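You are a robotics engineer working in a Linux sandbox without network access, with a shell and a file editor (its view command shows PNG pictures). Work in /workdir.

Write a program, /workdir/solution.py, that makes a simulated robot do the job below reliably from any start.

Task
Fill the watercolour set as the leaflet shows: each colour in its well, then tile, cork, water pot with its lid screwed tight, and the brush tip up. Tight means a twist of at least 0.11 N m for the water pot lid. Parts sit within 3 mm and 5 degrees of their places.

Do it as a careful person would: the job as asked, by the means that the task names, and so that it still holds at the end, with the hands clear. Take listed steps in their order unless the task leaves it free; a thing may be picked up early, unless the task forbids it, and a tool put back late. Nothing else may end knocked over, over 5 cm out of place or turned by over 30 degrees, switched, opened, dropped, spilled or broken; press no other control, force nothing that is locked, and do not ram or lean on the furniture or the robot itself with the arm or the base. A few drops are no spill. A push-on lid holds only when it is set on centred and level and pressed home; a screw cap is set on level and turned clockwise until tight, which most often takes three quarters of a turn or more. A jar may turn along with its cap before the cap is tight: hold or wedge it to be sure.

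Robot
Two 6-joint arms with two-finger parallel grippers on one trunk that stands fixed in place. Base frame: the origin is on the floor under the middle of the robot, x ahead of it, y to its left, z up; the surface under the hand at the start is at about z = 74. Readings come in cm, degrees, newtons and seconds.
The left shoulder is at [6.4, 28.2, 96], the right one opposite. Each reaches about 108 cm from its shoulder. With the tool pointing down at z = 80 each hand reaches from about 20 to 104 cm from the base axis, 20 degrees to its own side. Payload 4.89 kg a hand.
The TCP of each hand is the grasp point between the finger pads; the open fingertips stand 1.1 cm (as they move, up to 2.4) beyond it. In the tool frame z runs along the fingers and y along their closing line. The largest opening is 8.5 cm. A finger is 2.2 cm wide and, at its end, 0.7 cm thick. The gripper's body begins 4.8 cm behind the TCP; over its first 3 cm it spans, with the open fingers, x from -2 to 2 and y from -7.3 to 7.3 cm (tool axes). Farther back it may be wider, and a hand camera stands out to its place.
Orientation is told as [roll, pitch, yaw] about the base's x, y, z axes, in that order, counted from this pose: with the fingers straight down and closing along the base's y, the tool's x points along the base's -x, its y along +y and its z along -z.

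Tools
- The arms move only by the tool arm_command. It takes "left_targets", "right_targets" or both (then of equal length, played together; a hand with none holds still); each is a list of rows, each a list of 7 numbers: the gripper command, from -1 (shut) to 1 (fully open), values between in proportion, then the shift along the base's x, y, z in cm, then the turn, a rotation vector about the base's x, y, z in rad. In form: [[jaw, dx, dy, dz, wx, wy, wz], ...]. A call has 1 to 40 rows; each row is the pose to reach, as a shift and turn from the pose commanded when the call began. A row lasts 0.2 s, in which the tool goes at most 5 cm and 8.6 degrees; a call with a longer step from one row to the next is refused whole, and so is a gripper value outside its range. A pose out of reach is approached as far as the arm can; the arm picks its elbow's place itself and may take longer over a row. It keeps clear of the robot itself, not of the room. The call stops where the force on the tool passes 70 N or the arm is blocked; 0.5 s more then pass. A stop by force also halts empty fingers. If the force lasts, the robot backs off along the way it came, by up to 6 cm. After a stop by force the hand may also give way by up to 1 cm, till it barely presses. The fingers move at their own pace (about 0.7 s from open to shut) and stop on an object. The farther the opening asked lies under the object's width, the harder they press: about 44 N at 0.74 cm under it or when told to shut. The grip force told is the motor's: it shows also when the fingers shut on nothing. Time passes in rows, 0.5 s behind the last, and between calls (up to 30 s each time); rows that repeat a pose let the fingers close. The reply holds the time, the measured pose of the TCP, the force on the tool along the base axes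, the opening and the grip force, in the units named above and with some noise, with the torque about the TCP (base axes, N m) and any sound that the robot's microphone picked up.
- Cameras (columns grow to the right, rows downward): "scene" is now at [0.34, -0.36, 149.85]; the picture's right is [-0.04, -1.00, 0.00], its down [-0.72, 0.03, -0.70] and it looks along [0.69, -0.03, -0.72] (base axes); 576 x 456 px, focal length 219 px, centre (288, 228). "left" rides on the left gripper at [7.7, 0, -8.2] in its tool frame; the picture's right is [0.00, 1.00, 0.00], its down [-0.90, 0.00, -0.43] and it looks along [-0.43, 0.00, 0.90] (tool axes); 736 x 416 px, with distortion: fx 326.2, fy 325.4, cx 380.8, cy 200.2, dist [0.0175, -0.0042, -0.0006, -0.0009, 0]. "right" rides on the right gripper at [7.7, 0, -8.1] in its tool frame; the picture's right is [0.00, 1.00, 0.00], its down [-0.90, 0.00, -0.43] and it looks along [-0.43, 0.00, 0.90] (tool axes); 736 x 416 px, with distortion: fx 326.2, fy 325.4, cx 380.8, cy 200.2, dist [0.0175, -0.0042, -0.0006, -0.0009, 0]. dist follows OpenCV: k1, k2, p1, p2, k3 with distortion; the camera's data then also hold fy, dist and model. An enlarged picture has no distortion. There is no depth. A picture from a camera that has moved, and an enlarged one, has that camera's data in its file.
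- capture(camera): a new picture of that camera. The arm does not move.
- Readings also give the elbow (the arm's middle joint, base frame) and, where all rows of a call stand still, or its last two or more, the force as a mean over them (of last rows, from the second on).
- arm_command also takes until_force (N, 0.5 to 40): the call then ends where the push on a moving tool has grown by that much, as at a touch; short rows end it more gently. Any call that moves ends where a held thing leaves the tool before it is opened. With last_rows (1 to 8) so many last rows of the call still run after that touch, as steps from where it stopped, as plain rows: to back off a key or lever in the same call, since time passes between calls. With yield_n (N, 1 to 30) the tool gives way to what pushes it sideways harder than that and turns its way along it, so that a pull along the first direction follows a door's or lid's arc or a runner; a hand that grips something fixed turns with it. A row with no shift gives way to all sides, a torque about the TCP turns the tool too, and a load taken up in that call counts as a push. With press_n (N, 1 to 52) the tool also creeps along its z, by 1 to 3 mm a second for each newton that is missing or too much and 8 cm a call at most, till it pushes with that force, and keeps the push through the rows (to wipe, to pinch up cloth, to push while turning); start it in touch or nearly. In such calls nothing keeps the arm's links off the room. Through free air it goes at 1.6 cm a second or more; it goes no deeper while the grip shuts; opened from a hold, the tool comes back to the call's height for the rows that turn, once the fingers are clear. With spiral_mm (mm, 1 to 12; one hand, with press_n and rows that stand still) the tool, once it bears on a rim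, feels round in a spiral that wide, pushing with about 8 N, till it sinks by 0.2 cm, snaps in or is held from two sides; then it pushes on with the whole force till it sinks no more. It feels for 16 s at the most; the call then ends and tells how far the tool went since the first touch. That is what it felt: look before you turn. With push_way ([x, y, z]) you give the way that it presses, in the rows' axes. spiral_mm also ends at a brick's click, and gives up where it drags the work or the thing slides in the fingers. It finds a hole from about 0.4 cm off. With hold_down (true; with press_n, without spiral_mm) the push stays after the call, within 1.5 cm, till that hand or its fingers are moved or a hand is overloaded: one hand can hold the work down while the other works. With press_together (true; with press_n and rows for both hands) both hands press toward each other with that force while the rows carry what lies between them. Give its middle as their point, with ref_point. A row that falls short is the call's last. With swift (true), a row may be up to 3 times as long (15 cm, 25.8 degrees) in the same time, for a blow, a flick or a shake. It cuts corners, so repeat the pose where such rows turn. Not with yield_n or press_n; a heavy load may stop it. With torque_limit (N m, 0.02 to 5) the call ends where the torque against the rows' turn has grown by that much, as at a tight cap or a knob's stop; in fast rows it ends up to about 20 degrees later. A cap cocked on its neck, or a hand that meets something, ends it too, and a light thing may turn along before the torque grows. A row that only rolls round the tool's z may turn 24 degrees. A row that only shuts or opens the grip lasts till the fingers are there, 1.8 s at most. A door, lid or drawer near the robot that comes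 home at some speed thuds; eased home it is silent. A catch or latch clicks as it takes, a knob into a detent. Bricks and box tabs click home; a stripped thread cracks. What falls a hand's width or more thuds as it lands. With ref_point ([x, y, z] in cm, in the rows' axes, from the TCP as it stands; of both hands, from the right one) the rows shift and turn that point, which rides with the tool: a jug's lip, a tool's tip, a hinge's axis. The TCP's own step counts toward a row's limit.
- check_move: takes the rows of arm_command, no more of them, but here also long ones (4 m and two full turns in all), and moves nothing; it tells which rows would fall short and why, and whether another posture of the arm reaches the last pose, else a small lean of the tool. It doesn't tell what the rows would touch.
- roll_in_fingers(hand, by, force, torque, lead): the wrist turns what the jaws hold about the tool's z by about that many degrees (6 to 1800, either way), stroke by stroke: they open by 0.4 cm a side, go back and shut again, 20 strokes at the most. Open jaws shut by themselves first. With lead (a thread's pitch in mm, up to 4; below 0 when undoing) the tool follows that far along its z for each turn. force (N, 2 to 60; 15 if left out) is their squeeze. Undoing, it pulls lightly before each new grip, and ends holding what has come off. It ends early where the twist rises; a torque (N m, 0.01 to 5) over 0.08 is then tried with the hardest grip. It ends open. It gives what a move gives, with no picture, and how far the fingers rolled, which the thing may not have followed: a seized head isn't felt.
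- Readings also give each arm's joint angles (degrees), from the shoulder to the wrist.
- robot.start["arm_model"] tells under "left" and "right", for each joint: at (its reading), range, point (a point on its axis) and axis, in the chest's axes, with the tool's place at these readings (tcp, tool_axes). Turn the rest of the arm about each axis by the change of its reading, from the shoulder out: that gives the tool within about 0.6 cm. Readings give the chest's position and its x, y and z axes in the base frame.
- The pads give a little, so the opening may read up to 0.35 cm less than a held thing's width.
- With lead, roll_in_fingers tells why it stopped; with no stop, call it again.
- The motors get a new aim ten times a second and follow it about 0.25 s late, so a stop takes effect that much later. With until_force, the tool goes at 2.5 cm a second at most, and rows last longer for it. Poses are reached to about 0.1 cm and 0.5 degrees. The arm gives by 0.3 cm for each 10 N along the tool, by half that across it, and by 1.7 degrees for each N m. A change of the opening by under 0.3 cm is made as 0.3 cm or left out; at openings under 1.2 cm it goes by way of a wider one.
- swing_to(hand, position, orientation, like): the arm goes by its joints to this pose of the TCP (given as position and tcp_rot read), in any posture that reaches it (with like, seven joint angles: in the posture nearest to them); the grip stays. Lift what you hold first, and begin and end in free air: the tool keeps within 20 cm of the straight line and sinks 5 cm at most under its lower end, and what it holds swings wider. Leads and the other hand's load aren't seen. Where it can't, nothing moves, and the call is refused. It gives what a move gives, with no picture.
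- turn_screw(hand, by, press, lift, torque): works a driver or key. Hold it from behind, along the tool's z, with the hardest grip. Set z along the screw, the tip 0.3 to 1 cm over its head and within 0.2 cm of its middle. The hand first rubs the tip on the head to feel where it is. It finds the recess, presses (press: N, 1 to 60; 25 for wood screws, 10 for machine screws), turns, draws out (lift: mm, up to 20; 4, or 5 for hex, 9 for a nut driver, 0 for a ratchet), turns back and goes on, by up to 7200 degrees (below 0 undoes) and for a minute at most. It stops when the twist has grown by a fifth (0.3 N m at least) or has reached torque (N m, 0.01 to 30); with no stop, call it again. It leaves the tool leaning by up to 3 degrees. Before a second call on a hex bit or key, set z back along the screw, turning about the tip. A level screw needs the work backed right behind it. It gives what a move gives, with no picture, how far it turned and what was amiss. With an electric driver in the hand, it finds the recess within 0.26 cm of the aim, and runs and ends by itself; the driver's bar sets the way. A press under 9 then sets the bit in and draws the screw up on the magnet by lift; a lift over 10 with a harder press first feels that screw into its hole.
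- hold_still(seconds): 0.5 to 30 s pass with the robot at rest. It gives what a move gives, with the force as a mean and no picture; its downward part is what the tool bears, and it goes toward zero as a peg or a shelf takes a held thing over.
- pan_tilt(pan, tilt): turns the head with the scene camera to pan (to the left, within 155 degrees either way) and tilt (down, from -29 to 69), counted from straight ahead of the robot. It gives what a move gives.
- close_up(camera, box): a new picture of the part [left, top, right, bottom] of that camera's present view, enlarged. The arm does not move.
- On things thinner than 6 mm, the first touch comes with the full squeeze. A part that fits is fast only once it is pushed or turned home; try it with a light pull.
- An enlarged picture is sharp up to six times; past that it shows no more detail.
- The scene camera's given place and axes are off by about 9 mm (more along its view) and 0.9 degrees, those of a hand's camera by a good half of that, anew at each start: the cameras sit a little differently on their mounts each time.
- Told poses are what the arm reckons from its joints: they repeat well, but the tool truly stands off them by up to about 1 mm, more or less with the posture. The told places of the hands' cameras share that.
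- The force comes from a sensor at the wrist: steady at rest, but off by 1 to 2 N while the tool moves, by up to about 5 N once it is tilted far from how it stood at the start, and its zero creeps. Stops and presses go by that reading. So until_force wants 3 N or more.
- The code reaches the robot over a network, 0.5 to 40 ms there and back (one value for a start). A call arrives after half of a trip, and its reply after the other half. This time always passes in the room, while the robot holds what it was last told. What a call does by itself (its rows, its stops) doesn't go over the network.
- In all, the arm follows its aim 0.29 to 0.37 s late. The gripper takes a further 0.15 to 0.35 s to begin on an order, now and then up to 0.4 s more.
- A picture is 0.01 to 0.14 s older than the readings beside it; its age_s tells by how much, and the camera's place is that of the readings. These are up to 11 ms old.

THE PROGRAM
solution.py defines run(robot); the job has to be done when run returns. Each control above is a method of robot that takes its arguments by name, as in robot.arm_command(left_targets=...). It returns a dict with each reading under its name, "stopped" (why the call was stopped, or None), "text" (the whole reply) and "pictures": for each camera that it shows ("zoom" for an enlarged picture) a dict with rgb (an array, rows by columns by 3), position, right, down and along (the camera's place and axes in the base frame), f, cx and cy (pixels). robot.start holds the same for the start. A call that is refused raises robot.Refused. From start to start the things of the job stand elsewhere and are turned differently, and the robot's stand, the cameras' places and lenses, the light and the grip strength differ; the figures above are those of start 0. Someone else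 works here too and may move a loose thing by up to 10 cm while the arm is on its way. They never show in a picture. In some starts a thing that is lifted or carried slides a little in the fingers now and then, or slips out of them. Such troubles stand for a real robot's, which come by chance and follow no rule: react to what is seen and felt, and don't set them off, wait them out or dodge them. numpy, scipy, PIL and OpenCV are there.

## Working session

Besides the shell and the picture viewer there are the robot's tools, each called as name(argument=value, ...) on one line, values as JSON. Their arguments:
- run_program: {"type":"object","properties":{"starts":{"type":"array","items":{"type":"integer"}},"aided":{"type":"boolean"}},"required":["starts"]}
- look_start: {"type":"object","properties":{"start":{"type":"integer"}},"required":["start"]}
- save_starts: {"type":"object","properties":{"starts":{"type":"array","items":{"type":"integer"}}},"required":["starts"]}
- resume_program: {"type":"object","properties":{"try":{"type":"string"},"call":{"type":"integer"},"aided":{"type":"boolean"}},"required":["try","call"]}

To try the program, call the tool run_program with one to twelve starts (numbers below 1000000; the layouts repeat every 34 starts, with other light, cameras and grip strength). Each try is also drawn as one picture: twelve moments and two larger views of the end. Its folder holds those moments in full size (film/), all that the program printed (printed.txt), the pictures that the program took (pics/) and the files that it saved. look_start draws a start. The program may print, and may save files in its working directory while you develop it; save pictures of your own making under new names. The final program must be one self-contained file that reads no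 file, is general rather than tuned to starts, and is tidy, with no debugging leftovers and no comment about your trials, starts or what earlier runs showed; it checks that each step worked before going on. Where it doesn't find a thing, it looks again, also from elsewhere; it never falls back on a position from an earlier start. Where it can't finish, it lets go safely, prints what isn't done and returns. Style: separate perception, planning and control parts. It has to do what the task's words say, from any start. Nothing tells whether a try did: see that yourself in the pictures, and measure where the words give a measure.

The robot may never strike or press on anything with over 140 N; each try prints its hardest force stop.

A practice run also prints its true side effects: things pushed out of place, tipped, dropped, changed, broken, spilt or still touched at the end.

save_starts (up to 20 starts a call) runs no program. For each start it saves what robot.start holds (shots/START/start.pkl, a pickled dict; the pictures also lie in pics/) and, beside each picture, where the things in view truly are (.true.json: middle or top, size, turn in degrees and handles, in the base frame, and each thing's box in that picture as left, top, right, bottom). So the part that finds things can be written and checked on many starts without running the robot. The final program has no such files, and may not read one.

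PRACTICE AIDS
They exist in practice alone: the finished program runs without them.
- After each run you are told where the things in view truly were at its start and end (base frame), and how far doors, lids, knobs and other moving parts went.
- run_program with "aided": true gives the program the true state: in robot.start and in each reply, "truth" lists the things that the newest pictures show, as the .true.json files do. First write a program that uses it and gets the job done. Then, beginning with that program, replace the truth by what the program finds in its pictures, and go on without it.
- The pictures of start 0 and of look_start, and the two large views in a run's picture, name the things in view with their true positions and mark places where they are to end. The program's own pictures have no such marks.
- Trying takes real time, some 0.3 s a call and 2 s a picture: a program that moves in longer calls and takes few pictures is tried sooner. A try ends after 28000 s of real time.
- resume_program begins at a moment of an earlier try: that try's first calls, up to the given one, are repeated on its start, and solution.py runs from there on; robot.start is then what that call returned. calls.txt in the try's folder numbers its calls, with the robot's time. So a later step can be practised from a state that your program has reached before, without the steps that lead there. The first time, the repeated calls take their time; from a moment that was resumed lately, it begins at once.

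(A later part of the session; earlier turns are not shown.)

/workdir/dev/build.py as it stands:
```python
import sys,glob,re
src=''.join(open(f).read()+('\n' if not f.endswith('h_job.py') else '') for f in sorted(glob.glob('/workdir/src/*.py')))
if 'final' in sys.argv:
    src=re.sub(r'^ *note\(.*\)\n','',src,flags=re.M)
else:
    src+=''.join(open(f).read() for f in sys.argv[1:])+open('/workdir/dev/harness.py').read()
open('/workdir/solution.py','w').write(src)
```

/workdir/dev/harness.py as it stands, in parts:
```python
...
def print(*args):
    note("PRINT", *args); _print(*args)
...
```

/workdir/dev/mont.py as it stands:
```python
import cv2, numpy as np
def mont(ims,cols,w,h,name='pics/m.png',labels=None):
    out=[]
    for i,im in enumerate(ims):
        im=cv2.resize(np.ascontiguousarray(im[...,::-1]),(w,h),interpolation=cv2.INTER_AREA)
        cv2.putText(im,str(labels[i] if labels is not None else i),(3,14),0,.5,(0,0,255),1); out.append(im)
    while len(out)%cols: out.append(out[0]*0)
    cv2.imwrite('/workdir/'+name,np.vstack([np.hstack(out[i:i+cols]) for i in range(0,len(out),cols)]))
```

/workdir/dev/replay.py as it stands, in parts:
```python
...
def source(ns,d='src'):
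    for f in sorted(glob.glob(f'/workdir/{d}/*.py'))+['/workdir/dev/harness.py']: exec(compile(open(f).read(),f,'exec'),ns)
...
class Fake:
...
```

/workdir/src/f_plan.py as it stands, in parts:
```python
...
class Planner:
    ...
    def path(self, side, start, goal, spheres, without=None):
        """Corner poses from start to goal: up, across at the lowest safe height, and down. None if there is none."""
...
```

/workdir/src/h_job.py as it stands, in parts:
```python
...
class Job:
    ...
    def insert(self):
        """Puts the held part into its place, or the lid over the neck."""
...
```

```bash
cd /workdir; printf '\nMAX_CALLS = 110\n' > dev/x10.py; python3 dev/build.py dev/x10.py; cat src/d1_fit.py
```

```text
# --------------------------------------------------------------------------------------
# Perception: pictures, and fitting a shape's pose to the edges in them
# --------------------------------------------------------------------------------------

class View:
    """A picture with its camera. `mount` corrects the camera's told pose; `screens` hide what is behind them."""

    def __init__(self, picture, camera, mount, screens=()):
        self.camera, self.screens = camera, list(screens)
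        self.focal, self.centre = picture["f"], np.array([picture["cx"], picture["cy"]], float)
        image = np.ascontiguousarray(picture["rgb"])
        if "dist" in picture:
            told, square = (np.array([[self.focal, 0, self.centre[0]], [0, fy, self.centre[1]], [0, 0, 1]])
                            for fy in (picture["fy"], self.focal))
            image = cv2.undistort(image, told, np.array(picture["dist"], float), None, square)
        self.centre -= 0.5
        self.image = image.astype(np.float32) / 255
        self.size = np.array(image.shape[1::-1])
        self.told = told_pose(picture)
        self.pose = self.told @ mount
        self.blurs = {}

    @property
    def eye(self):
        return self.pose[:3, 3]

    def local(self, points):
        return (np.asarray(points, float) - self.eye) @ self.pose[:3, :3]

    def project(self, points):
        local = self.local(points)
        return self.focal * local[..., :2] / np.maximum(local[..., 2:], 1e-3) + self.centre

    def rays(self, pixels):
        flat = (np.asarray(pixels, float) - self.centre) / self.focal
        return unit(np.concatenate([flat, np.ones_like(flat[..., :1])], axis=-1) @ self.pose[:3, :3].T)

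    def at_height(self, pixels, height):
        rays = self.rays(pixels)
        return self.eye + rays * (height - self.eye[2]) / np.minimum(rays[..., 2:], -1e-3)

    def scale(self, point):
        """Pixels per cm at a point."""
        return self.focal / max(self.local(point)[2], 1e-3)

    def inside(self, points, margin=3):
        pixels = self.project(points)
        return np.all((pixels >= margin) & (pixels <= self.size - 1 - margin), axis=-1)

    def blurred(self, sigma):
        if sigma not in self.blurs:
            self.blurs[sigma] = cv2.GaussianBlur(self.image, (0, 0), sigma)
        return self.blurs[sigma]

    def sample(self, pixels, sigma=0.6):
        flat = np.asarray(pixels, np.float32).reshape(len(pixels), -1, 2)
        values = cv2.remap(self.blurred(sigma), flat, None, cv2.INTER_LINEAR, borderMode=cv2.BORDER_REPLICATE)
        return values.reshape(np.shape(pixels)[:-1] + (3,))

    def edges_of(self, shape, pose, screens=()):
        """The edges of a shape at a pose that this picture can show."""
        edges = shape.edges(carry(inverse(pose), self.eye)).moved(pose)
        return edges.only(self.inside(edges.points)).past(self.eye, self.screens + list(screens))


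def told_pose(picture):
    axes = np.column_stack([picture["right"], picture["down"], picture["along"]])
    return pose_of(picture["position"], Rotation.from_matrix(axes).as_matrix())


def paste(part, whole):
    """Copies a picture into a wider one that is taken from the same place."""
    scale, size = whole["f"] / part["f"], whole["rgb"].shape[1::-1]
    shift = [whole[key] - 0.5 - scale * (part[key] - 0.5) for key in ("cx", "cy")]
    matrix = np.column_stack([scale * np.eye(2), shift])
    warped = cv2.warpAffine(part["rgb"], matrix, size, flags=cv2.INTER_CUBIC, borderMode=cv2.BORDER_REPLICATE)
    covered = cv2.warpAffine(np.ones(part["rgb"].shape[:2], np.uint8), matrix, size, flags=cv2.INTER_NEAREST) > 0
    whole["rgb"][covered] = warped[covered]


class Matches:
    """For each edge point, the likeliest edge of the picture within `reach` pixels across it."""

    def __init__(self, view, edges, reach):
        self.view, self.points = view, edges.points
        pixels = view.project(edges.points)
        along = view.project(edges.points + 0.1 * edges.tangents) - pixels
        self.normals = unit(along[:, ::-1] * (1, -1))
        polarity = np.sign(((view.project(edges.points + 0.1 * edges.bright) - pixels) * self.normals).sum(axis=1))
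        stride = 1 if reach < 8 else 2 if reach < 20 else 4
        count = int(np.ceil(reach / stride)) + 2
        offsets = np.arange(-count, count + 1) * stride
        taps = np.linspace(-1, 1, 5)[:, None] * along[:, None, None]
        grid = pixels[:, None, None] + offsets[:, None, None] * self.normals[:, None, None] + taps
        profile = view.sample(grid, 0.6 * stride).mean(axis=2)
        slope = profile[:, 2:] - profile[:, :-2]
        strength = np.linalg.norm(slope, axis=2)
        strength *= slope.sum(axis=2) * polarity[:, None] > -0.4 * strength
        before, peak, after = strength[:, :-2], strength[:, 1:-1], strength[:, 2:]
        contrast = peak / (0.15 + profile[:, 2:-2].mean(axis=2))
        summit = 0.5 * (after - before) / np.maximum(2 * peak - before - after, 1e-9)
        offsets = offsets[2:-2] + stride * np.clip(summit, -1, 1)
        merit = contrast / (contrast + 0.12) * np.exp(-(offsets / reach) ** 2) * (peak >= before) * (peak > after)
        best = np.arange(len(pixels)), merit.argmax(axis=1)
        self.offsets = offsets[best]
        self.weights = np.clip((contrast[best] - 0.02) / 0.08, 0, 1) * (merit[best] > 0)
        self.targets = (pixels * self.normals).sum(axis=1) + self.offsets

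    def linearised(self, points, origin):
        """Pixel errors of the (moved) points, and how they change with a step of the pose."""
        view = self.view
        local = view.local(points)
        errors = self.targets - (view.project(points) * self.normals).sum(axis=1)
        slant = -(self.normals * local[:, :2]).sum(axis=1) / local[:, 2]
        gradient = (np.column_stack([self.normals, slant]) * view.focal / local[:, 2:]) @ view.pose[:3, :3].T
        return errors, np.hstack([gradient, np.cross(points - origin, gradient)])


class Fit:
    """A fitted pose, the share of the shape's edges that the pictures bear out, and how sure the pose is."""

    def __init__(self, pose, supports=(), information=None):
        self.pose, self.supports, self.information = pose, list(supports), information
        self.support = float(np.mean(supports)) if self.supports else 0.0


def leeway(shift, tilt, spin=None, rise=None):
    """Information matrix of a prior belief in a pose, from its spreads (cm, degrees)."""
    spreads = np.r_[shift, shift, rise or shift, np.radians([tilt, tilt, spin or tilt])]
    return np.diag(spreads ** -2.0)


def fit_pose(shape, guess, views, reach=0.5, prior=leeway(2.0, 30.0), screens=()):
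    """Refines a pose that is within about `reach` cm, so that the shape's edges lie on those in the views."""
    pose, information = guess, prior
    for stage in (1.0, 0.7, 0.45, 0.25, 0.12, 0.0):
        matches = []
        for view in views:
            edges = view.edges_of(shape, pose, screens)
            if len(edges.points) >= 8:
                pixels = max(2.0, stage * reach * view.scale(edges.points.mean(axis=0)))
                matches.append((Matches(view, edges, pixels), pixels))
        if not matches:
            return Fit(guess)
        back = inverse(pose)
        for tolerance in (0.7, 0.4, 0.3):
            information, pull = prior.copy(), prior @ step_between(pose, guess)
            for match, pixels in matches:
                errors, jacobian = match.linearised(carry(pose @ back, match.points), pose[:3, 3])
                weights = match.weights / (1 + (errors / (tolerance * pixels)) ** 2) ** 2 / (0.5 * pixels) ** 2
                information += jacobian.T @ (jacobian * weights[:, None])
                pull += jacobian.T @ (weights * errors)
            pose = nudged(pose, np.linalg.solve(information, pull))
    found = [edge_support(view, shape, pose, screens) for view in views]
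    return Fit(pose, [share for share, count in found if count >= 8], information)


def fit_in_hand(shape, tool, in_hand, pads, sway, view, screens):
    """The pose of a held part. It is taken to sit as before, unless it has plainly slid or pitched between the pads.

    Along the closing line its place is known to about `sway` cm. The thin brush may also come to lean toward one pad.
    """
    pivot = tool @ pose_of(pads)
    leans, play = ((0, 2.5, -2.5), 1.0) if shape is BRUSH else ((0,), 0.5)

    def fitted(x, z, pitch, lean, reach, spreads):
        rotation = turn(Y, pitch) @ turn(np.cross(Y, in_hand[:3, 2]), lean)
        guess = pivot @ pose_of((x, 0, z), rotation) @ inverse(pivot) @ tool @ in_hand
        change = np.kron(np.eye(2), tool[:3, :3].T)
        change[:3, 3:] = tool[:3, :3].T @ np.cross(np.eye(3), (pivot - guess)[:3, 3]).T
        change /= np.r_[spreads[0], sway, spreads[1], np.radians([spreads[3], spreads[2], spreads[3]])][:, None]
        return fit_pose(shape, guess, [view], reach, change.T @ change, screens)

    steady = fitted(0, 0, 0, 0, 0.13, (0.1, 0.03, 0.4, 0.5))
    if steady.support > 0.85:
        return steady
    slides = [(0, 0)] + [turn(Z, angle + 120 * length)[:2, 0] * length
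                         for length in (0.25, 0.5) for angle in range(0, 360, 60)]
    others = [(0.0, fitted(x, z, 0, lean, 0.2, (0.25, 0.25, 4.0, play))) for x, z in slides for lean in leans]
    if max(steady.support, *(fit.support for _, fit in others)) < 0.62:
        others += [(0.1, fitted(x, z, pitch, 0, 0.35, (0.4, 0.4, 8.0, play)))
                   for x, z, pitch in itertools.product((0, -0.7, 0.7), (0, 0.7), (0, -12, 12, -25, 25))]
    outline = view.edges_of(shape, steady.pose, screens).points

    def merit(option):
        penalty, fit = option
        motion = nearest_likeness(shape, fit.pose, steady.pose) @ inverse(steady.pose)
        pixels = np.abs(view.project(carry(motion, outline)) - view.project(outline)).max(initial=0)
        return fit.support - penalty - (0.12 if pixels > 4 else 0.25)

    best = max(others, key=merit)
    return best[1] if merit(best) > steady.support else steady


def follow_slab(slab, pose, view, screens):
    """The pose of a slab that stands where it stood, or has been pushed by some millimetres."""
    prior = leeway(0.3, 0.15, spin=1.0, rise=0.05)
    best = fit_pose(slab, pose, [view], 0.3, prior, screens)
    if best.support < 0.75:
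        pushes = [turn(Z, angle + 75 * length) @ X * length for length in (0.35, 0.75) for angle in range(0, 360, 60)]
        pushed = max((fit_pose(slab, shifted(pose, push), [view], 0.3, prior, screens) for push in pushes),
                     key=lambda fit: fit.support)
        if pushed.support > best.support + 0.05:
            best = fit_pose(slab, pushed.pose, [view], 0.2, prior, screens)
    return best


def fit_on_pot(view, pot):
    """The fit of the lid on the axis of a pot that stands near a pose, and its height over the pot's shoulder."""
    lid = LID.body.moved(shifted(pot, (POT.size[2] + 0.2) * Z)).grown(0.25 * Z)
    pot = fit_pose(POT, pot, [view], 0.15, leeway(0.1, 0.1, spin=1.0, rise=0.005), [lid]).pose
    seat = shifted(levelled(pot), POT.size[2] * Z)
    fits = [fit_pose(LID, shifted(seat, rise * Z), [view], 0.3, leeway(0.005, 0.1, rise=1.0)) for rise in (0, 0.4, 0.8)]
    best = max(fits, key=lambda fit: fit.support)
    return best, (best.pose - seat)[2, 3]


def edge_support(view, shape, pose, screens=()):
    """The share of a shape's edge points that lie on an edge of the picture, and their number."""
    edges = view.edges_of(shape, pose, screens)
    if len(edges.points) == 0:
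        return 0.0, 0
    tolerance = max(1.0, 0.04 * view.scale(edges.points.mean(axis=0)))
    match = Matches(view, edges, 1.5 * tolerance)
    return float(np.mean(match.weights * (np.abs(match.offsets) < tolerance))), len(edges.points)
```

run_program(starts=[4043])

```text
start 4043: the program ran to its end; ended at 195 s after 111 calls; force stops 0; side effects: none; picture: runs/044_start4043/film.png
truly, at the start (base frame, cm): pan holder middle [74.6, -12.0, 76.0], turned -90.0 degrees; yellow paint pan middle [64.7, -37.0, 75.7], turned 128.0 degrees; orange paint pan middle [92.1, 19.1, 75.7], turned 124.0 degrees; red paint pan middle [84.6, -49.9, 75.7], turned -27.0 degrees; pink paint pan middle [51.7, 0.9, 74.8], turned 6.0 degrees; purple paint pan middle [51.5, -33.0, 74.8], turned 16.0 degrees; blue paint pan middle [69.3, 24.0, 75.7], turned 179.0 degrees; teal paint pan middle [88.1, -2.5, 75.7], turned -38.0 degrees; green paint pan middle [56.6, -26.4, 74.8], turned -115.0 degrees; brown paint pan middle [74.8, 19.3, 75.7], turned 19.0 degrees; beige paint pan middle [73.8, -54.7, 74.8], turned -9.0 degrees; grey paint pan middle [90.6, -25.7, 75.7], turned -179.0 degrees; black paint pan middle [64.5, 13.0, 75.7], turned -25.0 degrees; mixing tile middle [82.5, 23.1, 75.7], turned 88.0 degrees; cork dabbing block middle [86.7, 10.8, 76.0], turned 91.0 degrees; square water pot middle [94.7, -44.9, 76.7], turned 117.0 degrees
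truly, at the end (base frame, cm): pan holder middle [74.6, -12.0, 76.0], turned -90.0 degrees; yellow paint pan middle [81.1, -1.0, 77.2], turned 90.0 degrees; orange paint pan middle [81.0, -5.4, 77.2], turned 90.0 degrees; red paint pan middle [81.0, -9.8, 77.2], turned -90.0 degrees; pink paint pan middle [51.7, 0.9, 74.8], turned 6.0 degrees; purple paint pan middle [51.5, -33.0, 74.8], turned 16.0 degrees; blue paint pan middle [69.3, 24.0, 75.7], turned 179.0 degrees; teal paint pan middle [88.1, -2.5, 75.7], turned -38.0 degrees; green paint pan middle [56.6, -26.4, 74.8], turned -115.0 degrees; brown paint pan middle [74.8, 19.3, 75.7], turned 19.0 degrees; beige paint pan middle [73.8, -54.7, 74.8], turned -9.0 degrees; grey paint pan middle [90.6, -25.7, 75.7], turned -179.0 degrees; black paint pan middle [64.5, 13.0, 75.7], turned -25.0 degrees; mixing tile middle [82.5, 23.1, 75.7], turned 88.0 degrees; cork dabbing block middle [86.7, 10.8, 76.0], turned 91.0 degrees; square water pot middle [94.7, -44.9, 76.7], turned 117.0 degrees
blue: the part isn't where it was seen; looking again
blue: the part isn't where it was seen; looking again
^^^^^^
  File "solution.py", line 1881, in panorama
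    paste(self.enlarged("scene", np.array(centre), zoom), whole)
          ~~~~~~~~~~~~~^^^^^^^^^^^^^^^^^^^^^^^^^^^^^^^^^
  File "solution.py", line 1859, in enlarged
    return self.robot.close_up(camera=camera, box=box)["pictures"]["zoom"]
           ~~~~~~~~~~~~~~~~~~~^^^^^^^^^^^^^^^^^^^^^^^^
  File "solution.py", line 2543, in call
    if len(_LOG['calls']) > globals().get('MAX_CALLS', 750): raise RuntimeError('dev abort')
                                                             ^^^^^^^^^^^^^^^^^^^^^^^^^^^^^^^
RuntimeError: dev abort

real 115 cpu 20
```

```bash
cd /workdir; cut -c1-700 runs/044_start4043/notes.txt | grep -v "  text"; cat src/d2_detect.py
```

```text
6: find_set 0.94 0.89
35: calibration [0.95 0.83 0.95 0.98 0.95 0.92 0.95 0.98 0.96 0.94 0.96]
35: holder [74.63 -11.97 77.10] 0.03 board [78.14 -11.97 74.90] -0.02
35: seen [[red pan(84.72,-49.94,75.61 h-117 t5) 0.97 0.76] [brown pan(74.62,19.29,75.79 h-71 t1) 0.89 1.69] [orange pan(92.11,19.09,75.63 h-146 t1) 0.88 1.05] [blue pan(69.09,23.99,75.85 h-91 t1) 0.88 1.11] [yellow pan(64.63,-36.86,75.75 h-140 t2) 0.84 1.63] [grey pan(90.84,-25.73,75.70 h-88 t1) 0.84 1.41] [beige pan(73.49,-54.57,74.98 h-100 t1) 0.82 0.98] [pink pan(51.72,0.91,74.76 h-84 t0) 0.79 1.73] [teal pan(87.94,-2.46,75.75 h-128 t1) 0.78 1.06] [purple pan(51.65,-33.01,74.70 h-73 t2) 0.76 2.78] [green pan(56.57,-26.36,74.79 h-24 t1) 0.76 2.83] [black pan(64.54,13.04,75.75 h-116 t2) 0.76 0.72] [tile tile(82.44,23.12,75.82 h-2 t1) 0.95 0.00] [cork cork(86.67,10.82,76.05 h-180 t0) 1.00 0.
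35: dropped [[tile(100.05,-57.43,75.70 h99 t7) 0.86] [pan(72.23,18.54,76.02 h-73 t23) 0.59] [pan(82.05,-48.55,75.97 h-118 t14) 0.58]] explained 0 0
40: inspect pan(84.72,-49.94,75.61 h-117 t5) [0.99 0.99] pan(84.58,-49.85,75.64 h-117 t1)
40: colours [[1 red] [60 orange]]
40: transfer red right 2.64 4.40 2.60 <84.6,-49.8,77.8 h-117 z[0.01, -0.01, -1.0]> None [0.00 0.00 0.00]
42: last look [0.99 1.00 0.75] 0.89 [0.4 0.2 0.0mm 0.0 0.0 -0.0d]
44: gripped 2.59 2.60 41.10 [-0.4 -0.2 0.4mm -0.0 0.1 -0.1d]
47: in hand [0.84] [1.0 0.5 -0.1mm -0.0 -0.2 -0.0d] [0.00 0.06]
47: holder [0.90] [-0.9 0.3 0.0mm 0.0 -0.1 0.0d]
48: down [0.10 0.00 1.70] [0.3 0.0 1.9mm -0.1 0.2 0.2d]
51: holder [0.93] [0.3 -0.1 -0.0mm 0.0 -0.1 0.0d]
51: seated red 0.88 0.87 [0.2 0.0 0.0mm 0.0 0.0 -0.1d] [-0.5 0.2 1.1mm 0.7 0.8 -0.1d]
56: inspect pan(92.11,19.09,75.63 h-146 t1) [0.98 0.91] pan(92.20,19.13,75.68 h34 t1)
56: colours [[1 orange] [57 red]]
56: transfer orange left 3.35 4.40 2.60 <92.2,19.1,77.8 h-146 z[0.01, -0.01, -1.0]> None [0.00 0.00 0.00]
58: last look [0.98 0.90 1.00] 0.99 [-0.2 -0.1 0.1mm 0.1 -0.0 -0.0d]
60: gripped 2.59 2.60 33.90 [0.0 0.5 -0.2mm -0.2 0.0 0.2d]
63: in hand [0.87] [-0.1 0.0 0.0mm -0.0 0.1 -0.0d] [0.00 0.06]
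63: holder [0.92] [1.1 -0.3 0.4mm 0.1 -0.1 -0.1d]
64: down [0.00 1.00 1.20] [-0.3 -0.5 2.2mm 0.3 0.1 -0.1d]
67: holder [0.93] [0.4 0.2 -0.1mm -0.0 -0.1 0.0d]
67: seated orange 0.98 1.00 [-0.1 -0.3 0.1mm -0.0 -0.0 0.1d] [-0.5 -0.7 1.0mm -1.5 -0.0 0.0d]
72: inspect pan(64.63,-36.86,75.75 h-140 t2) [0.99 0.99] pan(64.69,-36.94,75.66 h-142 t1)
72: colours [[2 yellow] [54 beige]]
72: transfer yellow right 2.28 4.40 2.60 <64.7,-36.9,77.8 h-142 z[0.01, -0.01, -1.0]> None [0.00 0.00 0.00]
74: last look [0.99 0.99 0.96] 0.97 [-0.1 -0.1 0.1mm 0.2 -0.0 -0.0d]
76: gripped 2.59 2.60 40.80 [-0.3 0.8 0.5mm -0.1 -0.0 -0.0d]
79: in hand [0.75] [0.4 -0.0 -0.0mm -0.1 -0.0 0.0d] [0.05 0.03]
79: holder [0.85] [-1.7 0.3 -0.3mm -0.0 -0.1 -0.0d]
80: down [0.40 -0.50 1.40] [0.3 -0.0 1.8mm 0.2 0.2 -0.2d]
83: holder [0.85] [0.0 -0.2 0.0mm -0.0 -0.1 0.1d]
83: seated yellow 0.92 0.90 [0.6 0.0 0.0mm 0.0 0.0 0.0d] [0.1 -0.0 0.5mm -0.2 0.8 0.1d]
87: inspect pan(69.09,23.99,75.85 h-91 t1) [] pan(69.09,23.99,75.85 h-91 t1)
87: PRINT blue: the part isn't where it was seen; looking again
96: gone pan(72.23,18.54,76.02 h-73 t23)
96: seen [[blue pan(69.04,23.95,75.93 h-90 t1) 0.88 1.22] [brush brush(90.74,-12.90,75.83 h1 t91) 0.85 0.00]]
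96: dropped [[pan(92.52,-6.09,76.13 h-89 t15) 0.60] [pan(72.20,18.49,76.08 h-77 t24) 0.55]] explained 3 3
100: inspect pan(69.04,23.95,75.93 h-90 t1) [1.00 0.95] pan(69.43,24.02,75.71 h-91 t0)
100: colours [[3 blue] [48 purple]]
105: inspect pan(69.43,24.02,75.71 h-91 t0) [] pan(69.43,24.02,75.71 h-91 t0)
105: PRINT blue: the part isn't where it was seen; looking again
111: Traceback (most recent call last):
  File "solution.py", line 2484, in fill
    self.advance(name)
    ~~~~~~~~~~~~^^^^^^
  File "solution.py", line 2416, in advance
    choice = self.choose(name)
  File "solution.py", line 2389, in choose
    raise Setback("the part isn't where it was seen")
<run_path>.Setback: the part isn't where it was seen

During handling of the above exception, another exception occurred:

Traceback (most recent call last):
  File "solution.py", line 2557, in run
    (globals().get("experiment") or _run)(_Recorder(robot))
    ~~~~~~~~~~~~~~~~~~~~~~~~~~~~~~~~~~~~~^^^^^^^^^^^^^^^^^^
  File "solution.py", line 2497, in run
    job.fill()
    ~~~~~~~~^^
  File "solution.py", line 2491, in fill
    self.survey()
    ~~~~~~~~~~~^^
  File "solution.py", line 2033, in survey
    view = self.overview()
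  File "solution.py", line 1982, in overview
    return self.rig.panorama(area.corners(), 1250)
           ~~~~~~~~~~~~~~~~~^^^^^^^^^^^^^^^^^^^^^^
  File "solution.py", line 1881, in panorama
    paste(self.enlarged("scene", np.array(centre), zoom), whole)
          ~~~~~~~~~~~~~^^^^^^^^^^^^^^^^^^^^^^^^^^^^^^^^^
  File "solution.py", line 1859, in enlarged
    return self.robot.close_up(camera=camera, box=box)["pictures"]["zoom"]
           ~~~~~~~~~~~~~~~~~~~^^^^^^^^^^^^^^^^^^^^^^^^
  File "solution.py", line 2543, in call
    if len(_LOG['calls']) > globals().get('MAX_CALLS', 750): raise RuntimeError('dev abort')
                                                             ^^^^^^^^^^^^^^^^^^^^^^^^^^^^^^^
RuntimeError: dev abort


# --------------------------------------------------------------------------------------
# Perception: finding things with no guess, naming the paints, calibrating the cameras
# --------------------------------------------------------------------------------------

def plan_view(view, centre, half, resolution):
    """The picture laid onto the level plane through `centre`; rows run along x and columns along y."""
    xs, ys = (centre[axis] + np.arange(-half[axis], half[axis], 1 / resolution) for axis in (0, 1))
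    points = np.stack([*np.meshgrid(xs, ys, indexing="ij"), np.full((len(xs), len(ys)), centre[2])], axis=-1)
    return view.sample(view.project(points)), view.inside(points), points


def find_slab(view, slab, centre, half, headings):
    """The best level pose of a slab whose middle is within `half` of `centre`, by a sweep over places and headings."""
    radius = np.ceil(np.hypot(*slab.size[:2]) / 2) + 4
    image, seen, points = plan_view(view, centre, np.add(half, radius), 5)
    rows, columns = (cv2.Sobel(image, -1, *order) / 8 for order in ((0, 1), (1, 0)))
    energy = (rows ** 2 + columns ** 2).sum(axis=2) + (0.03 * (0.15 + image.mean(axis=2))) ** 2
    field = np.dstack([(rows ** 2 - columns ** 2).sum(axis=2), 2 * (rows * columns).sum(axis=2)])
    field = field * (seen / energy)[..., None]
    field = np.ascontiguousarray(cv2.GaussianBlur(field.astype(np.float32), (0, 0), 1.5)[::2, ::2])
    side, peaks = int(5 * radius), []
    for angle in headings:
        pose = pose_of(centre, turn(Z, angle))
        edges = slab.edges(carry(inverse(pose), view.eye)).moved(pose)
        flat = view.eye + (edges.points - view.eye) * ((centre[2] - view.eye[2]) / (edges.points[:, 2:] - view.eye[2]))
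        cells = np.clip(np.round((flat - centre + radius)[:, :2] * 2.5).astype(int), 0, side - 1)
        east, north = edges.tangents[:, 0], edges.tangents[:, 1]
        template = np.zeros((side, side, 2), np.float32)
        np.add.at(template, tuple(cells.T), np.column_stack([north ** 2 - east ** 2, -2 * east * north]))
        _, score, _, (column, row) = cv2.minMaxLoc(cv2.matchTemplate(field, template, cv2.TM_CCORR))
        peaks.append((score, pose_of(points[2 * row, 2 * column] + (radius, radius, 0), pose[:3, :3])))
    peaks.sort(key=lambda peak: -peak[0])
    prior = leeway(1.5, 1.0, spin=4.0, rise=1.0)
    return max((fit_pose(slab, pose, [view], 0.7, prior) for _, pose in peaks[:5]), key=lambda fit: fit.support)


def parallelogram(outline):
    """Centre and side vectors of the parallelogram around an outline, and the share of it that the outline fills."""
    moments = cv2.moments(outline)
    spread = np.array([[moments["mu20"], moments["mu11"]], [moments["mu11"], moments["mu02"]]]) / moments["m00"]
    stretch = np.linalg.cholesky(spread + 0.05 * np.eye(2))
    corners = cv2.boxPoints(cv2.minAreaRect((outline[:, 0] @ np.linalg.inv(stretch).T).astype(np.float32))) @ stretch.T
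    sides = np.array([corners[1] - corners[0], corners[3] - corners[0]])
    return corners.mean(axis=0), sides, moments["m00"] / abs(np.linalg.det(sides))


def even_patches(view, ground):
    """Patches of even colour and of a part's size: (middle pixel, sides in pixels, fill, point near the ground)."""
    middle = view.at_height(view.size / 2, TABLE_HEIGHT)
    shrink = min(1.0, 18 / view.scale(middle))
    image = cv2.resize(view.image, None, fx=shrink, fy=shrink, interpolation=cv2.INTER_AREA)
    image = cv2.GaussianBlur(image, (0, 0), 0.7)
    slope = np.sqrt(sum((cv2.Sobel(image, -1, *order) ** 2).sum(axis=2) for order in ((0, 1), (1, 0)))) / 8
    slope /= 0.15 + image.mean(axis=2)
    patches = []
    for level in (0.08, 0.05, 0.03, 0.018, 0.011):
        even = cv2.morphologyEx((slope < level).astype(np.uint8), cv2.MORPH_OPEN, np.ones((3, 3), np.uint8))
        outlines, nesting = cv2.findContours(even, cv2.RETR_CCOMP, cv2.CHAIN_APPROX_SIMPLE)
        for outline, links in zip(outlines, nesting[0] if outlines else ()):
            area = cv2.contourArea(outline)
            if links[3] >= 0 or not 50 < area < 40000 or area < 0.75 * cv2.contourArea(cv2.convexHull(outline)):
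                continue
            centre, sides, fill = parallelogram(cv2.convexHull(outline))
            widths = abs(np.linalg.det(sides)) / np.linalg.norm(sides[::-1], axis=1)
            centre, sides = (centre + 0.5) / shrink - 0.5, sides * (1 + 3.2 / widths)[:, None] / shrink
            point = view.at_height(centre, TABLE_HEIGHT + 2.0)
            near = 1.5 / shrink
            known = any(np.abs(centre - other[0]).max() < near and
                        abs(abs(np.linalg.det(sides) / np.linalg.det(other[1])) - 1) < 0.15 for other in patches)
            floor = None if known else ground(point)
            if floor is not None:
                patches.append((centre, sides, fill, view.at_height(centre, floor + 1.4)))
    return patches


def standing_on_ground(view, shape, pose, ground):
    """The pose slid along the line of sight till the shape rests on the ground."""
    for _ in range(2):
        middle = middle_of(shape, pose)
        floor = ground(middle)
        if floor is None:
            return None
        pose = shifted(pose, view.at_height(view.project(middle), floor + sag_of(shape, pose[:3, :3])) - middle)
    return pose


def poses_for_patch(view, shape, patch, ground):
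    """Resting poses of a shape in which one of its faces would show as the patch."""
    centre, sides, fill, point = patch
    ray = view.rays(centre)
    rim = view.rays(centre + np.vstack([sides, -sides]) / 2)
    rim *= np.linalg.norm(point - view.eye) / (rim @ ray)[:, None]
    spans = rim[:2] - rim[2:]
    for face, order, sign in itertools.product(shape.faces, ((0, 1), (1, 0)), (1, -1)):
        if (fill > 0.9 or order[0]) if face.oval else fill < 0.8:
            continue
        flat = (spans[list(order)] / face.size[:, None]).T
        _, scales, ways = np.linalg.svd(flat)
        if not 0.82 < scales[0] < 1.16 or scales[1] < 0.25 * scales[0]:
            continue
        axes = flat / scales[0] + sign * np.sqrt(1 - (scales[1] / scales[0]) ** 2) * np.outer(ray, ways[1])
        axes[:, 1] *= -np.sign(np.cross(*axes.T) @ ray)
        frame = pose_of(point, np.column_stack([axes, np.cross(*axes.T)]))
        upright = abs(face.frame[2, 2]) > 0.5
        spins = (0, 22, 45, 68) if face.oval and shape is POT else (0,) if upright else (0, 180)
        for spin in spins:
            pose = frame @ pose_of(rotation=turn(Z, spin)) @ inverse(face.frame)
            if pose[2, 2] > 0.79 or np.abs(pose[2, :2]).max() > 0.96 or (shape is PAN and pose[2, 2] < -0.9):
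                pose = standing_on_ground(view, shape, pose, ground)
                if pose is not None:
                    yield pose


def poses_for_brush(view, ground):
    """Lying poses of the brush along long teal patches."""
    red, green, blue = view.blurred(1.0).transpose(2, 0, 1)
    teal = (np.minimum(green, blue) > 1.35 * red + 0.02) & (green > 0.7 * blue)
    teal = cv2.morphologyEx(teal.astype(np.uint8), cv2.MORPH_CLOSE, np.ones((5, 5), np.uint8))
    for outline in cv2.findContours(teal, cv2.RETR_EXTERNAL, cv2.CHAIN_APPROX_NONE)[0]:
        floor = ground(view.at_height(outline[:, 0].mean(axis=0), TABLE_HEIGHT + 2.0))
        if len(outline) < 30 or floor is None:
            continue
        points = view.at_height(outline[:, 0], floor + 1.0)
        centre = points.mean(axis=0)
        way = np.linalg.svd(points - centre, full_matrices=False)[2][0]
        along = (points - centre) @ way
        if 5.5 < np.ptp(along) < 10.5:
            for sign in (1, -1):
                butt = centre + way * (along.max() + along.min()) / 2 - sign * way * BRUSH.profile[3, 0] / 2
                yield pose_of(butt, align(Z, sign * way))


def face_colour(view, face, pose):
    """The colour of a face, or None if the picture doesn't show it."""
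    spots = carry(pose, face.spots())
    spots = Edges(spots, spots, spots).only(view.inside(spots)).past(view.eye, view.screens).points
    if len(spots) < 10 or unit(view.eye - spots[0]) @ (pose @ face.frame)[:3, 2] < 0.2:
        return None
    return np.median(view.sample(view.project(spots), 1.0), axis=0)


def brightness_around(view, shape, pose):
    """How bright the ground is around a part."""
    ring = Edges.circle(middle_of(shape, pose), 0.8 * shape.size.max(), 1.0).points
    return np.median(view.sample(view.project(ring), 1.0).mean(axis=1))


def overturned(pose):
    """The pose of a pan that fills the same space the other way up."""
    return pose @ pose_of(Z * PAN.size[2], turn(X, 180))


def painted_bottom(view, shape, pose):
    """Whether what is taken for the upturned bottom of a pan is plainly darker than its rim, as only paint is."""
    shares = paint_of(view, overturned(pose)) if shape is PAN and pose[2, 2] < -0.7 else None
    return shares is not None and shares.mean() < 0.8


def colours_agree(view, shape, pose):
    """Whether the picture shows the shape's own colours at that pose."""
    if shape is BRUSH:
        return True
    for like in likenesses(shape, pose)[:4]:
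        for face in shape.faces:
            colour = face_colour(view, face, like)
            if colour is None or (shape is PAN and face is shape.faces[0]):
                continue
            red, green, blue = colour + 0.02
            side = (like @ face.frame)[2, 2] < 0.7
            if shape is LID:
                agrees = blue > 1.25 * red and blue > 1.15 * green
            elif shape is CORK:
                agrees = red > (1.6 if side else 1.9) * blue and red > 1.1 * green
            elif shape is POT:
                agrees = red < (1.3 if side else 1.12) * green and 0.6 * green < blue < 1.3 * green
            else:
                agrees = max(red, green, blue) < (1.9 if side else 1.35) * min(red, green, blue)
                agrees &= side or colour.mean() > 0.6 * brightness_around(view, shape, pose)
            if not agrees:
                return False
    return True


class Sighting:
    """A shape seen at a pose, and how well the picture bears that out."""

    def __init__(self, shape, fit):
        self.shape, self.pose, self.support = shape, fit.pose, fit.support
        self.middle = middle_of(shape, fit.pose)
        self.score = fit.support + 0.15 * (fit.pose[2, 2] > 0.75 or shape is BRUSH)


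def overlap(first, second):
    """Whether two things (with shape and pose) would stand in one another."""
    return any(one.shape.body.moved(one.pose).distance(middle_of(other.shape, other.pose)) < 0.5
               for one, other in ((first, second), (second, first)))


def shows_seated(view, pixel, box):
    """Whether a pixel looks at a box that stands in a well."""
    return box.hides(view.eye, view.at_height([pixel], box.pose[2, 3] - box.half[2] + WELL_DEPTH))[0]


def detect(view, shapes, ground, screens=(), seated=()):
    """The parts that a picture shows, apart from those whose boxes are given as seated.

    `ground` gives the height under a point, or None outside the workplace.
    """
    patches = [patch for patch in even_patches(view, ground)
               if not any(shows_seated(view, patch[0], box) for box in seated)]
    sightings = []
    for shape in shapes:
        guesses = poses_for_brush(view, ground) if shape is BRUSH else (
            pose for patch in patches for pose in poses_for_patch(view, shape, patch, ground))
        for guess in guesses:
            if not colours_agree(view, shape, guess) or rough_support(view, shape, guess) < 0.55:
                continue
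            fit = fit_pose(shape, guess, [view], 0.35, leeway(0.7, 6.0, spin=10.0, rise=0.3), screens)
            if painted_bottom(view, shape, fit.pose):
                fit.pose = overturned(fit.pose)
            whole = view.inside(shape.body.moved(fit.pose).corners(), margin=-10).all()
            resting = fit.pose[2, 2] > 0.82 or np.abs(fit.pose[2, :3]).max() > 0.93 or shape is BRUSH
            if fit.support > 0.55 and whole and resting and colours_agree(view, shape, fit.pose):
                sightings.append(Sighting(shape, fit))
    kept = []
    for sighting in sorted(sightings, key=lambda sighting: -sighting.score):
        if not any(overlap(sighting, other) for other in kept):
            kept.append(sighting)
    return kept


def measure_part(shape, pose, views, ground, screens):
    """The fit that best explains several close views of a part that lies near a pose."""
    guesses = [pose]
    for view in views:
        guesses += [sighting.pose for sighting in detect(view, [shape], ground, screens)
                    if np.linalg.norm(sighting.middle - middle_of(shape, pose)) < 2.5]
    if shape is PAN and pose[2, 2] < 0.7:
        guesses += [overturned(guess) for guess in guesses]
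    sightings = [Sighting(shape, fit_pose(shape, guess, views, 0.5, screens=screens)) for guess in guesses]
    enough = all if shape is PAN else any
    sightings = [one for one in sightings if enough(colours_agree(view, shape, one.pose) for view in views)
                 and not all(painted_bottom(view, shape, one.pose) for view in views)]
    if not sightings:
        return Fit(pose)
    pose = fit_pose(shape, max(sightings, key=lambda one: one.score).pose, views, 0.15, screens=screens).pose
    # The arm's postures disagree by about a millimetre, so each view is judged after a small refit of its own.
    refits = [fit_pose(shape, pose, [view], 0.15, leeway(0.05, 0.3), screens) for view in views]
    return Fit(pose, [share for refit in refits for share in refit.supports])


def rough_support(view, shape, pose):
    """The share of a shape's edge points that have an edge of the picture somewhere near."""
    edges = view.edges_of(shape, pose)
    if len(edges.points) < 20:
        return 0.0
    return Matches(view, edges, max(2.0, 0.3 * view.scale(edges.points[0]))).weights.mean()


def paint_of(view, pose):
    """A pan's paint colour as a share of the white of the rim right beside it, or None if it doesn't show."""
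    rim = PAN.rim.moved(pose)
    rim = rim.only(view.inside(rim.points)).past(view.eye, view.screens + [PAN.cake.moved(pose)])
    if len(rim.points) < 10 or unit(view.eye - pose[:3, 3]) @ pose[:3, 2] < 0.25:
        return None
    across = view.sample(view.project(rim.points[:, None] + np.linspace(-0.07, 0.07, 5)[:, None] * rim.bright[:, None]))
    whites = across[np.arange(len(across)), across.sum(axis=2).argmax(axis=1)]
    paints = view.sample(view.project(rim.points - 0.33 * rim.bright + 2 * PAN.cake.half[2] * pose[:3, 2]), 1.0)
    shares = paints / np.maximum(whites, 0.05)
    darker = np.argsort(shares.sum(axis=1))[len(shares) // 6:len(shares) // 2 + 1]
    return np.median(shares[darker], axis=0)


def paint_misfits(colour, gain_spread):
    """For each paint, how badly it explains a colour, allowing for the light's strength and for glare."""
    gains = np.exp(np.linspace(-3, 3, 25) * gain_spread)[:, None, None, None]
    glares = np.linspace(0, 0.55, 12)[:, None, None]
    shown = gains * (np.array(list(PAINTS.values())) ** 2.2 + glares ** 2.2) ** (1 / 2.2)
    misfit = (((shown - colour) / 0.05) ** 2).sum(axis=-1)
    misfit += (np.log(gains[..., 0]) / gain_spread) ** 2 + (glares[..., 0] / 0.2) ** 2
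    return misfit.min(axis=(0, 1))


def find_clutter(view, board):
    """Boxes around big coloured things that lie on the table beside the board, such as a cloth."""
    centre = board[:3, 3] * (1, 1, 0) + Z * (TABLE_HEIGHT + 1.0)
    image, seen, points = plan_view(view, centre, (18, 64), 2)
    table = carry(board, [(x, y, -BOARD_SIZE[2]) for x in range(-30, -17, 2) for y in range(-30, 31, 2)])
    image = image / np.median(view.sample(view.project(table), 2.4), axis=0)
    beside = np.abs(carry(inverse(board), points)[..., 1]) > BOARD_SIZE[1] / 2 + 1
    coloured = (image.max(axis=2) > 1.7 * image.min(axis=2) + 0.05) & seen & beside
    coloured = cv2.morphologyEx(coloured.astype(np.uint8), cv2.MORPH_OPEN, np.ones((9, 9), np.uint8))
    boxes = []
    for outline in cv2.findContours(coloured, cv2.RETR_EXTERNAL, cv2.CHAIN_APPROX_SIMPLE)[0]:
        if cv2.contourArea(outline) > 250:
            border = points[outline[:, 0, 1], outline[:, 0, 0]]
            boxes.append(Box.between(border.min(axis=0) + (2, 2, -1), border.max(axis=0) + (-2, -2, 5)))
    return boxes


def holder_as_told(view, centre, half, headings):
    """A fit of the holder by a camera that isn't calibrated yet, to which it may seem higher or lower than it is."""
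    for share in (0, 0.04, -0.04, 0.08, -0.08):
        rough = find_slab(view, HOLDER, centre + share * (view.eye - centre) * Z, half, headings)
        fit = fit_pose(HOLDER, rough.pose, [view], 0.15, leeway(2.0, 3.0))
        if fit.support > 0.6:
            break
    return fit


def measure_board(view, rough, level):
    """The pose of the board, whose top is at a known level: the best of several fits near a rough pose."""
    found = find_slab(view, BOARD, np.r_[rough[:2, 3], level], (4, 4), heading(rough) + np.arange(-3, 4)).pose
    found = pose_of(view.at_height(view.project(found[:3, 3]), level), turn(Z, heading(found)))
    prior = leeway(1.0, 0.1, spin=2.0, rise=0.05)
    fits = [fit_pose(BOARD, found @ pose_of(x * X, turn(Z, angle)), [view], 0.5, prior)
            for x, angle in itertools.product((0, -0.6, 0.6), (0, -1, 1))]
    return levelled(max(fits, key=lambda fit: fit.support).pose, level)


def calibrate(views, fits, guess):
    """The holder's pose and each camera's mount, from fits of the holder made with the cameras' told poses."""
    cameras = sorted({view.camera for view in views})
    weights = [np.linalg.cholesky(np.linalg.inv(np.linalg.inv(fit.information) + np.linalg.inv(leeway(0.04, 0.06)))).T
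               for fit in fits]
    spreads = [np.repeat([0.9, 0.016] if camera == "scene" else [0.5, 0.009], 3) for camera in cameras]

    def unpack(values):
        mounts = {camera: nudged(np.eye(4), step) for camera, step in zip(cameras, values[4:].reshape(-1, 6))}
        return nudged(guess, np.r_[values[:3], 0, 0, values[3]]), mounts

    def errors(values):
        holder, mounts = unpack(values)
        seen = [weight @ step_between(fit.pose, view.told @ inverse(mounts[view.camera]) @ inverse(view.told) @ holder)
                for view, fit, weight in zip(views, fits, weights)]
        height = holder[2, 3] - HOLDER_TOP
        return np.r_[np.concatenate(seen), values[4:] / np.concatenate(spreads), height / 0.04]

    return unpack(least_squares(errors, np.zeros(4 + 6 * len(cameras)), loss="soft_l1", f_scale=2.0, x_scale="jac").x)
```

```bash
cd /workdir; cat > dev/t57.py <<'E'
import sys; sys.path.insert(0,'/workdir/dev')
from replay import *
ns={}; source(ns)
plain=ns['measure_part']; ims=[]
def mp(shape,pose,views,ground,screens):
    r=plain(shape,pose,views,ground,screens)
    f=ns['fit_pose'](shape,pose,views,0.5,screens=screens)
    print('measure',r.supports,'plain fit',np.round(f.supports,2))
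    for v in views:
        ims.append((v.image*255).astype(np.uint8))
        out=[]
        for like in ns['likenesses'](shape,f.pose)[:4]:
            for i,face in enumerate(shape.faces):
                c=ns['face_colour'](v,face,like)
                if c is not None: out.append((i,np.round(c,2).tolist(),round(float((c+.02).max()/(c+.02).min()),2)))
        print('   ',v.camera,ns['colours_agree'](v,shape,f.pose),out)
    return r
ns['measure_part']=mp
try: ns['_run'](ns['_Recorder'](Fake(sys.argv[1])))
except End as e: print(e)
mont(ims,4,460,260)
E
python3 dev/t57.py 44
```

```text
measure [0.9910336136817932, 0.9901537895202637] plain fit [0.99 1.  ]
    right True [(0, [0.6700000166893005, 0.12999999523162842, 0.10999999940395355], 5.12), (2, [0.550000011920929, 0.38999998569488525, 0.30000001192092896], 1.8), (0, [0.6700000166893005, 0.12999999523162842, 0.10999999940395355], 5.12)]
    right True [(0, [0.6200000047683716, 0.10999999940395355, 0.10000000149011612], 5.28), (0, [0.6200000047683716, 0.10999999940395355, 0.10000000149011612], 5.28), (3, [0.6600000262260437, 0.4699999988079071, 0.3499999940395355], 1.83)]
measure [0.9818896055221558, 0.9084135293960571] plain fit [0.98 0.91]
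    left True [(0, [0.6800000071525574, 0.3499999940395355, 0.15000000596046448], 4.05), (0, [0.6800000071525574, 0.3499999940395355, 0.15000000596046448], 4.05), (3, [0.44999998807907104, 0.4000000059604645, 0.3400000035762787], 1.29)]
    left True [(0, [0.49000000953674316, 0.25, 0.10000000149011612], 4.15), (2, [0.3799999952316284, 0.3400000035762787, 0.2800000011920929], 1.33), (0, [0.49000000953674316, 0.25, 0.10000000149011612], 4.15)]
measure [0.9887983202934265, 0.9866541624069214] plain fit [0.99 0.99]
    right True [(0, [1.0, 0.7099999785423279, 0.3100000023841858], 3.13), (0, [1.0, 0.7099999785423279, 0.3100000023841858], 3.13)]
    right True [(0, [0.6299999952316284, 0.3799999952316284, 0.05999999865889549], 7.95), (2, [0.4000000059604645, 0.2800000011920929, 0.20999999344348907], 1.8), (0, [0.6299999952316284, 0.3799999952316284, 0.05999999865889549], 7.95), (3, [0.5799999833106995, 0.41999998688697815, 0.3100000023841858], 1.82)]
measure [] plain fit [0.98 0.86]
    right False [(0, [0.15000000596046448, 0.1599999964237213, 0.2800000011920929], 1.79), (0, [0.15000000596046448, 0.1599999964237213, 0.2800000011920929], 1.79), (3, [0.6600000262260437, 0.46000000834465027, 0.33000001311302185], 1.98)]
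    right False [(0, [0.49000000953674316, 0.4300000071525574, 0.5600000023841858], 1.3), (2, [0.47999998927116394, 0.3199999928474426, 0.20999999344348907], 2.15), (0, [0.49000000953674316, 0.4300000071525574, 0.5600000023841858], 1.3)]
blue: the part isn't where it was seen; looking again
measure [0.9959014654159546, 0.9524375200271606] plain fit [1.   0.95]
    left True [(0, [0.5899999737739563, 0.6499999761581421, 0.9399999976158142], 1.56), (0, [0.5899999737739563, 0.6499999761581421, 0.9399999976158142], 1.56)]
    left True [(0, [0.23999999463558197, 0.3499999940395355, 0.7300000190734863], 2.93), (0, [0.23999999463558197, 0.3499999940395355, 0.7300000190734863], 2.93), (2, [0.800000011920929, 0.7300000190734863, 0.6299999952316284], 1.26)]
measure [] plain fit [0.93 0.95]
    right False [(0, [0.2199999988079071, 0.25999999046325684, 0.47999998927116394], 2.05), (0, [0.2199999988079071, 0.25999999046325684, 0.47999998927116394], 2.05), (3, [0.6299999952316284, 0.4399999976158142, 0.3100000023841858], 1.98)]
    right False [(0, [0.3499999940395355, 0.33000001311302185, 0.5], 1.49), (2, [0.4000000059604645, 0.27000001072883606, 0.1899999976158142], 2.05), (0, [0.3499999940395355, 0.33000001311302185, 0.5], 1.49)]
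blue: the part isn't where it was seen; looking again
end
```

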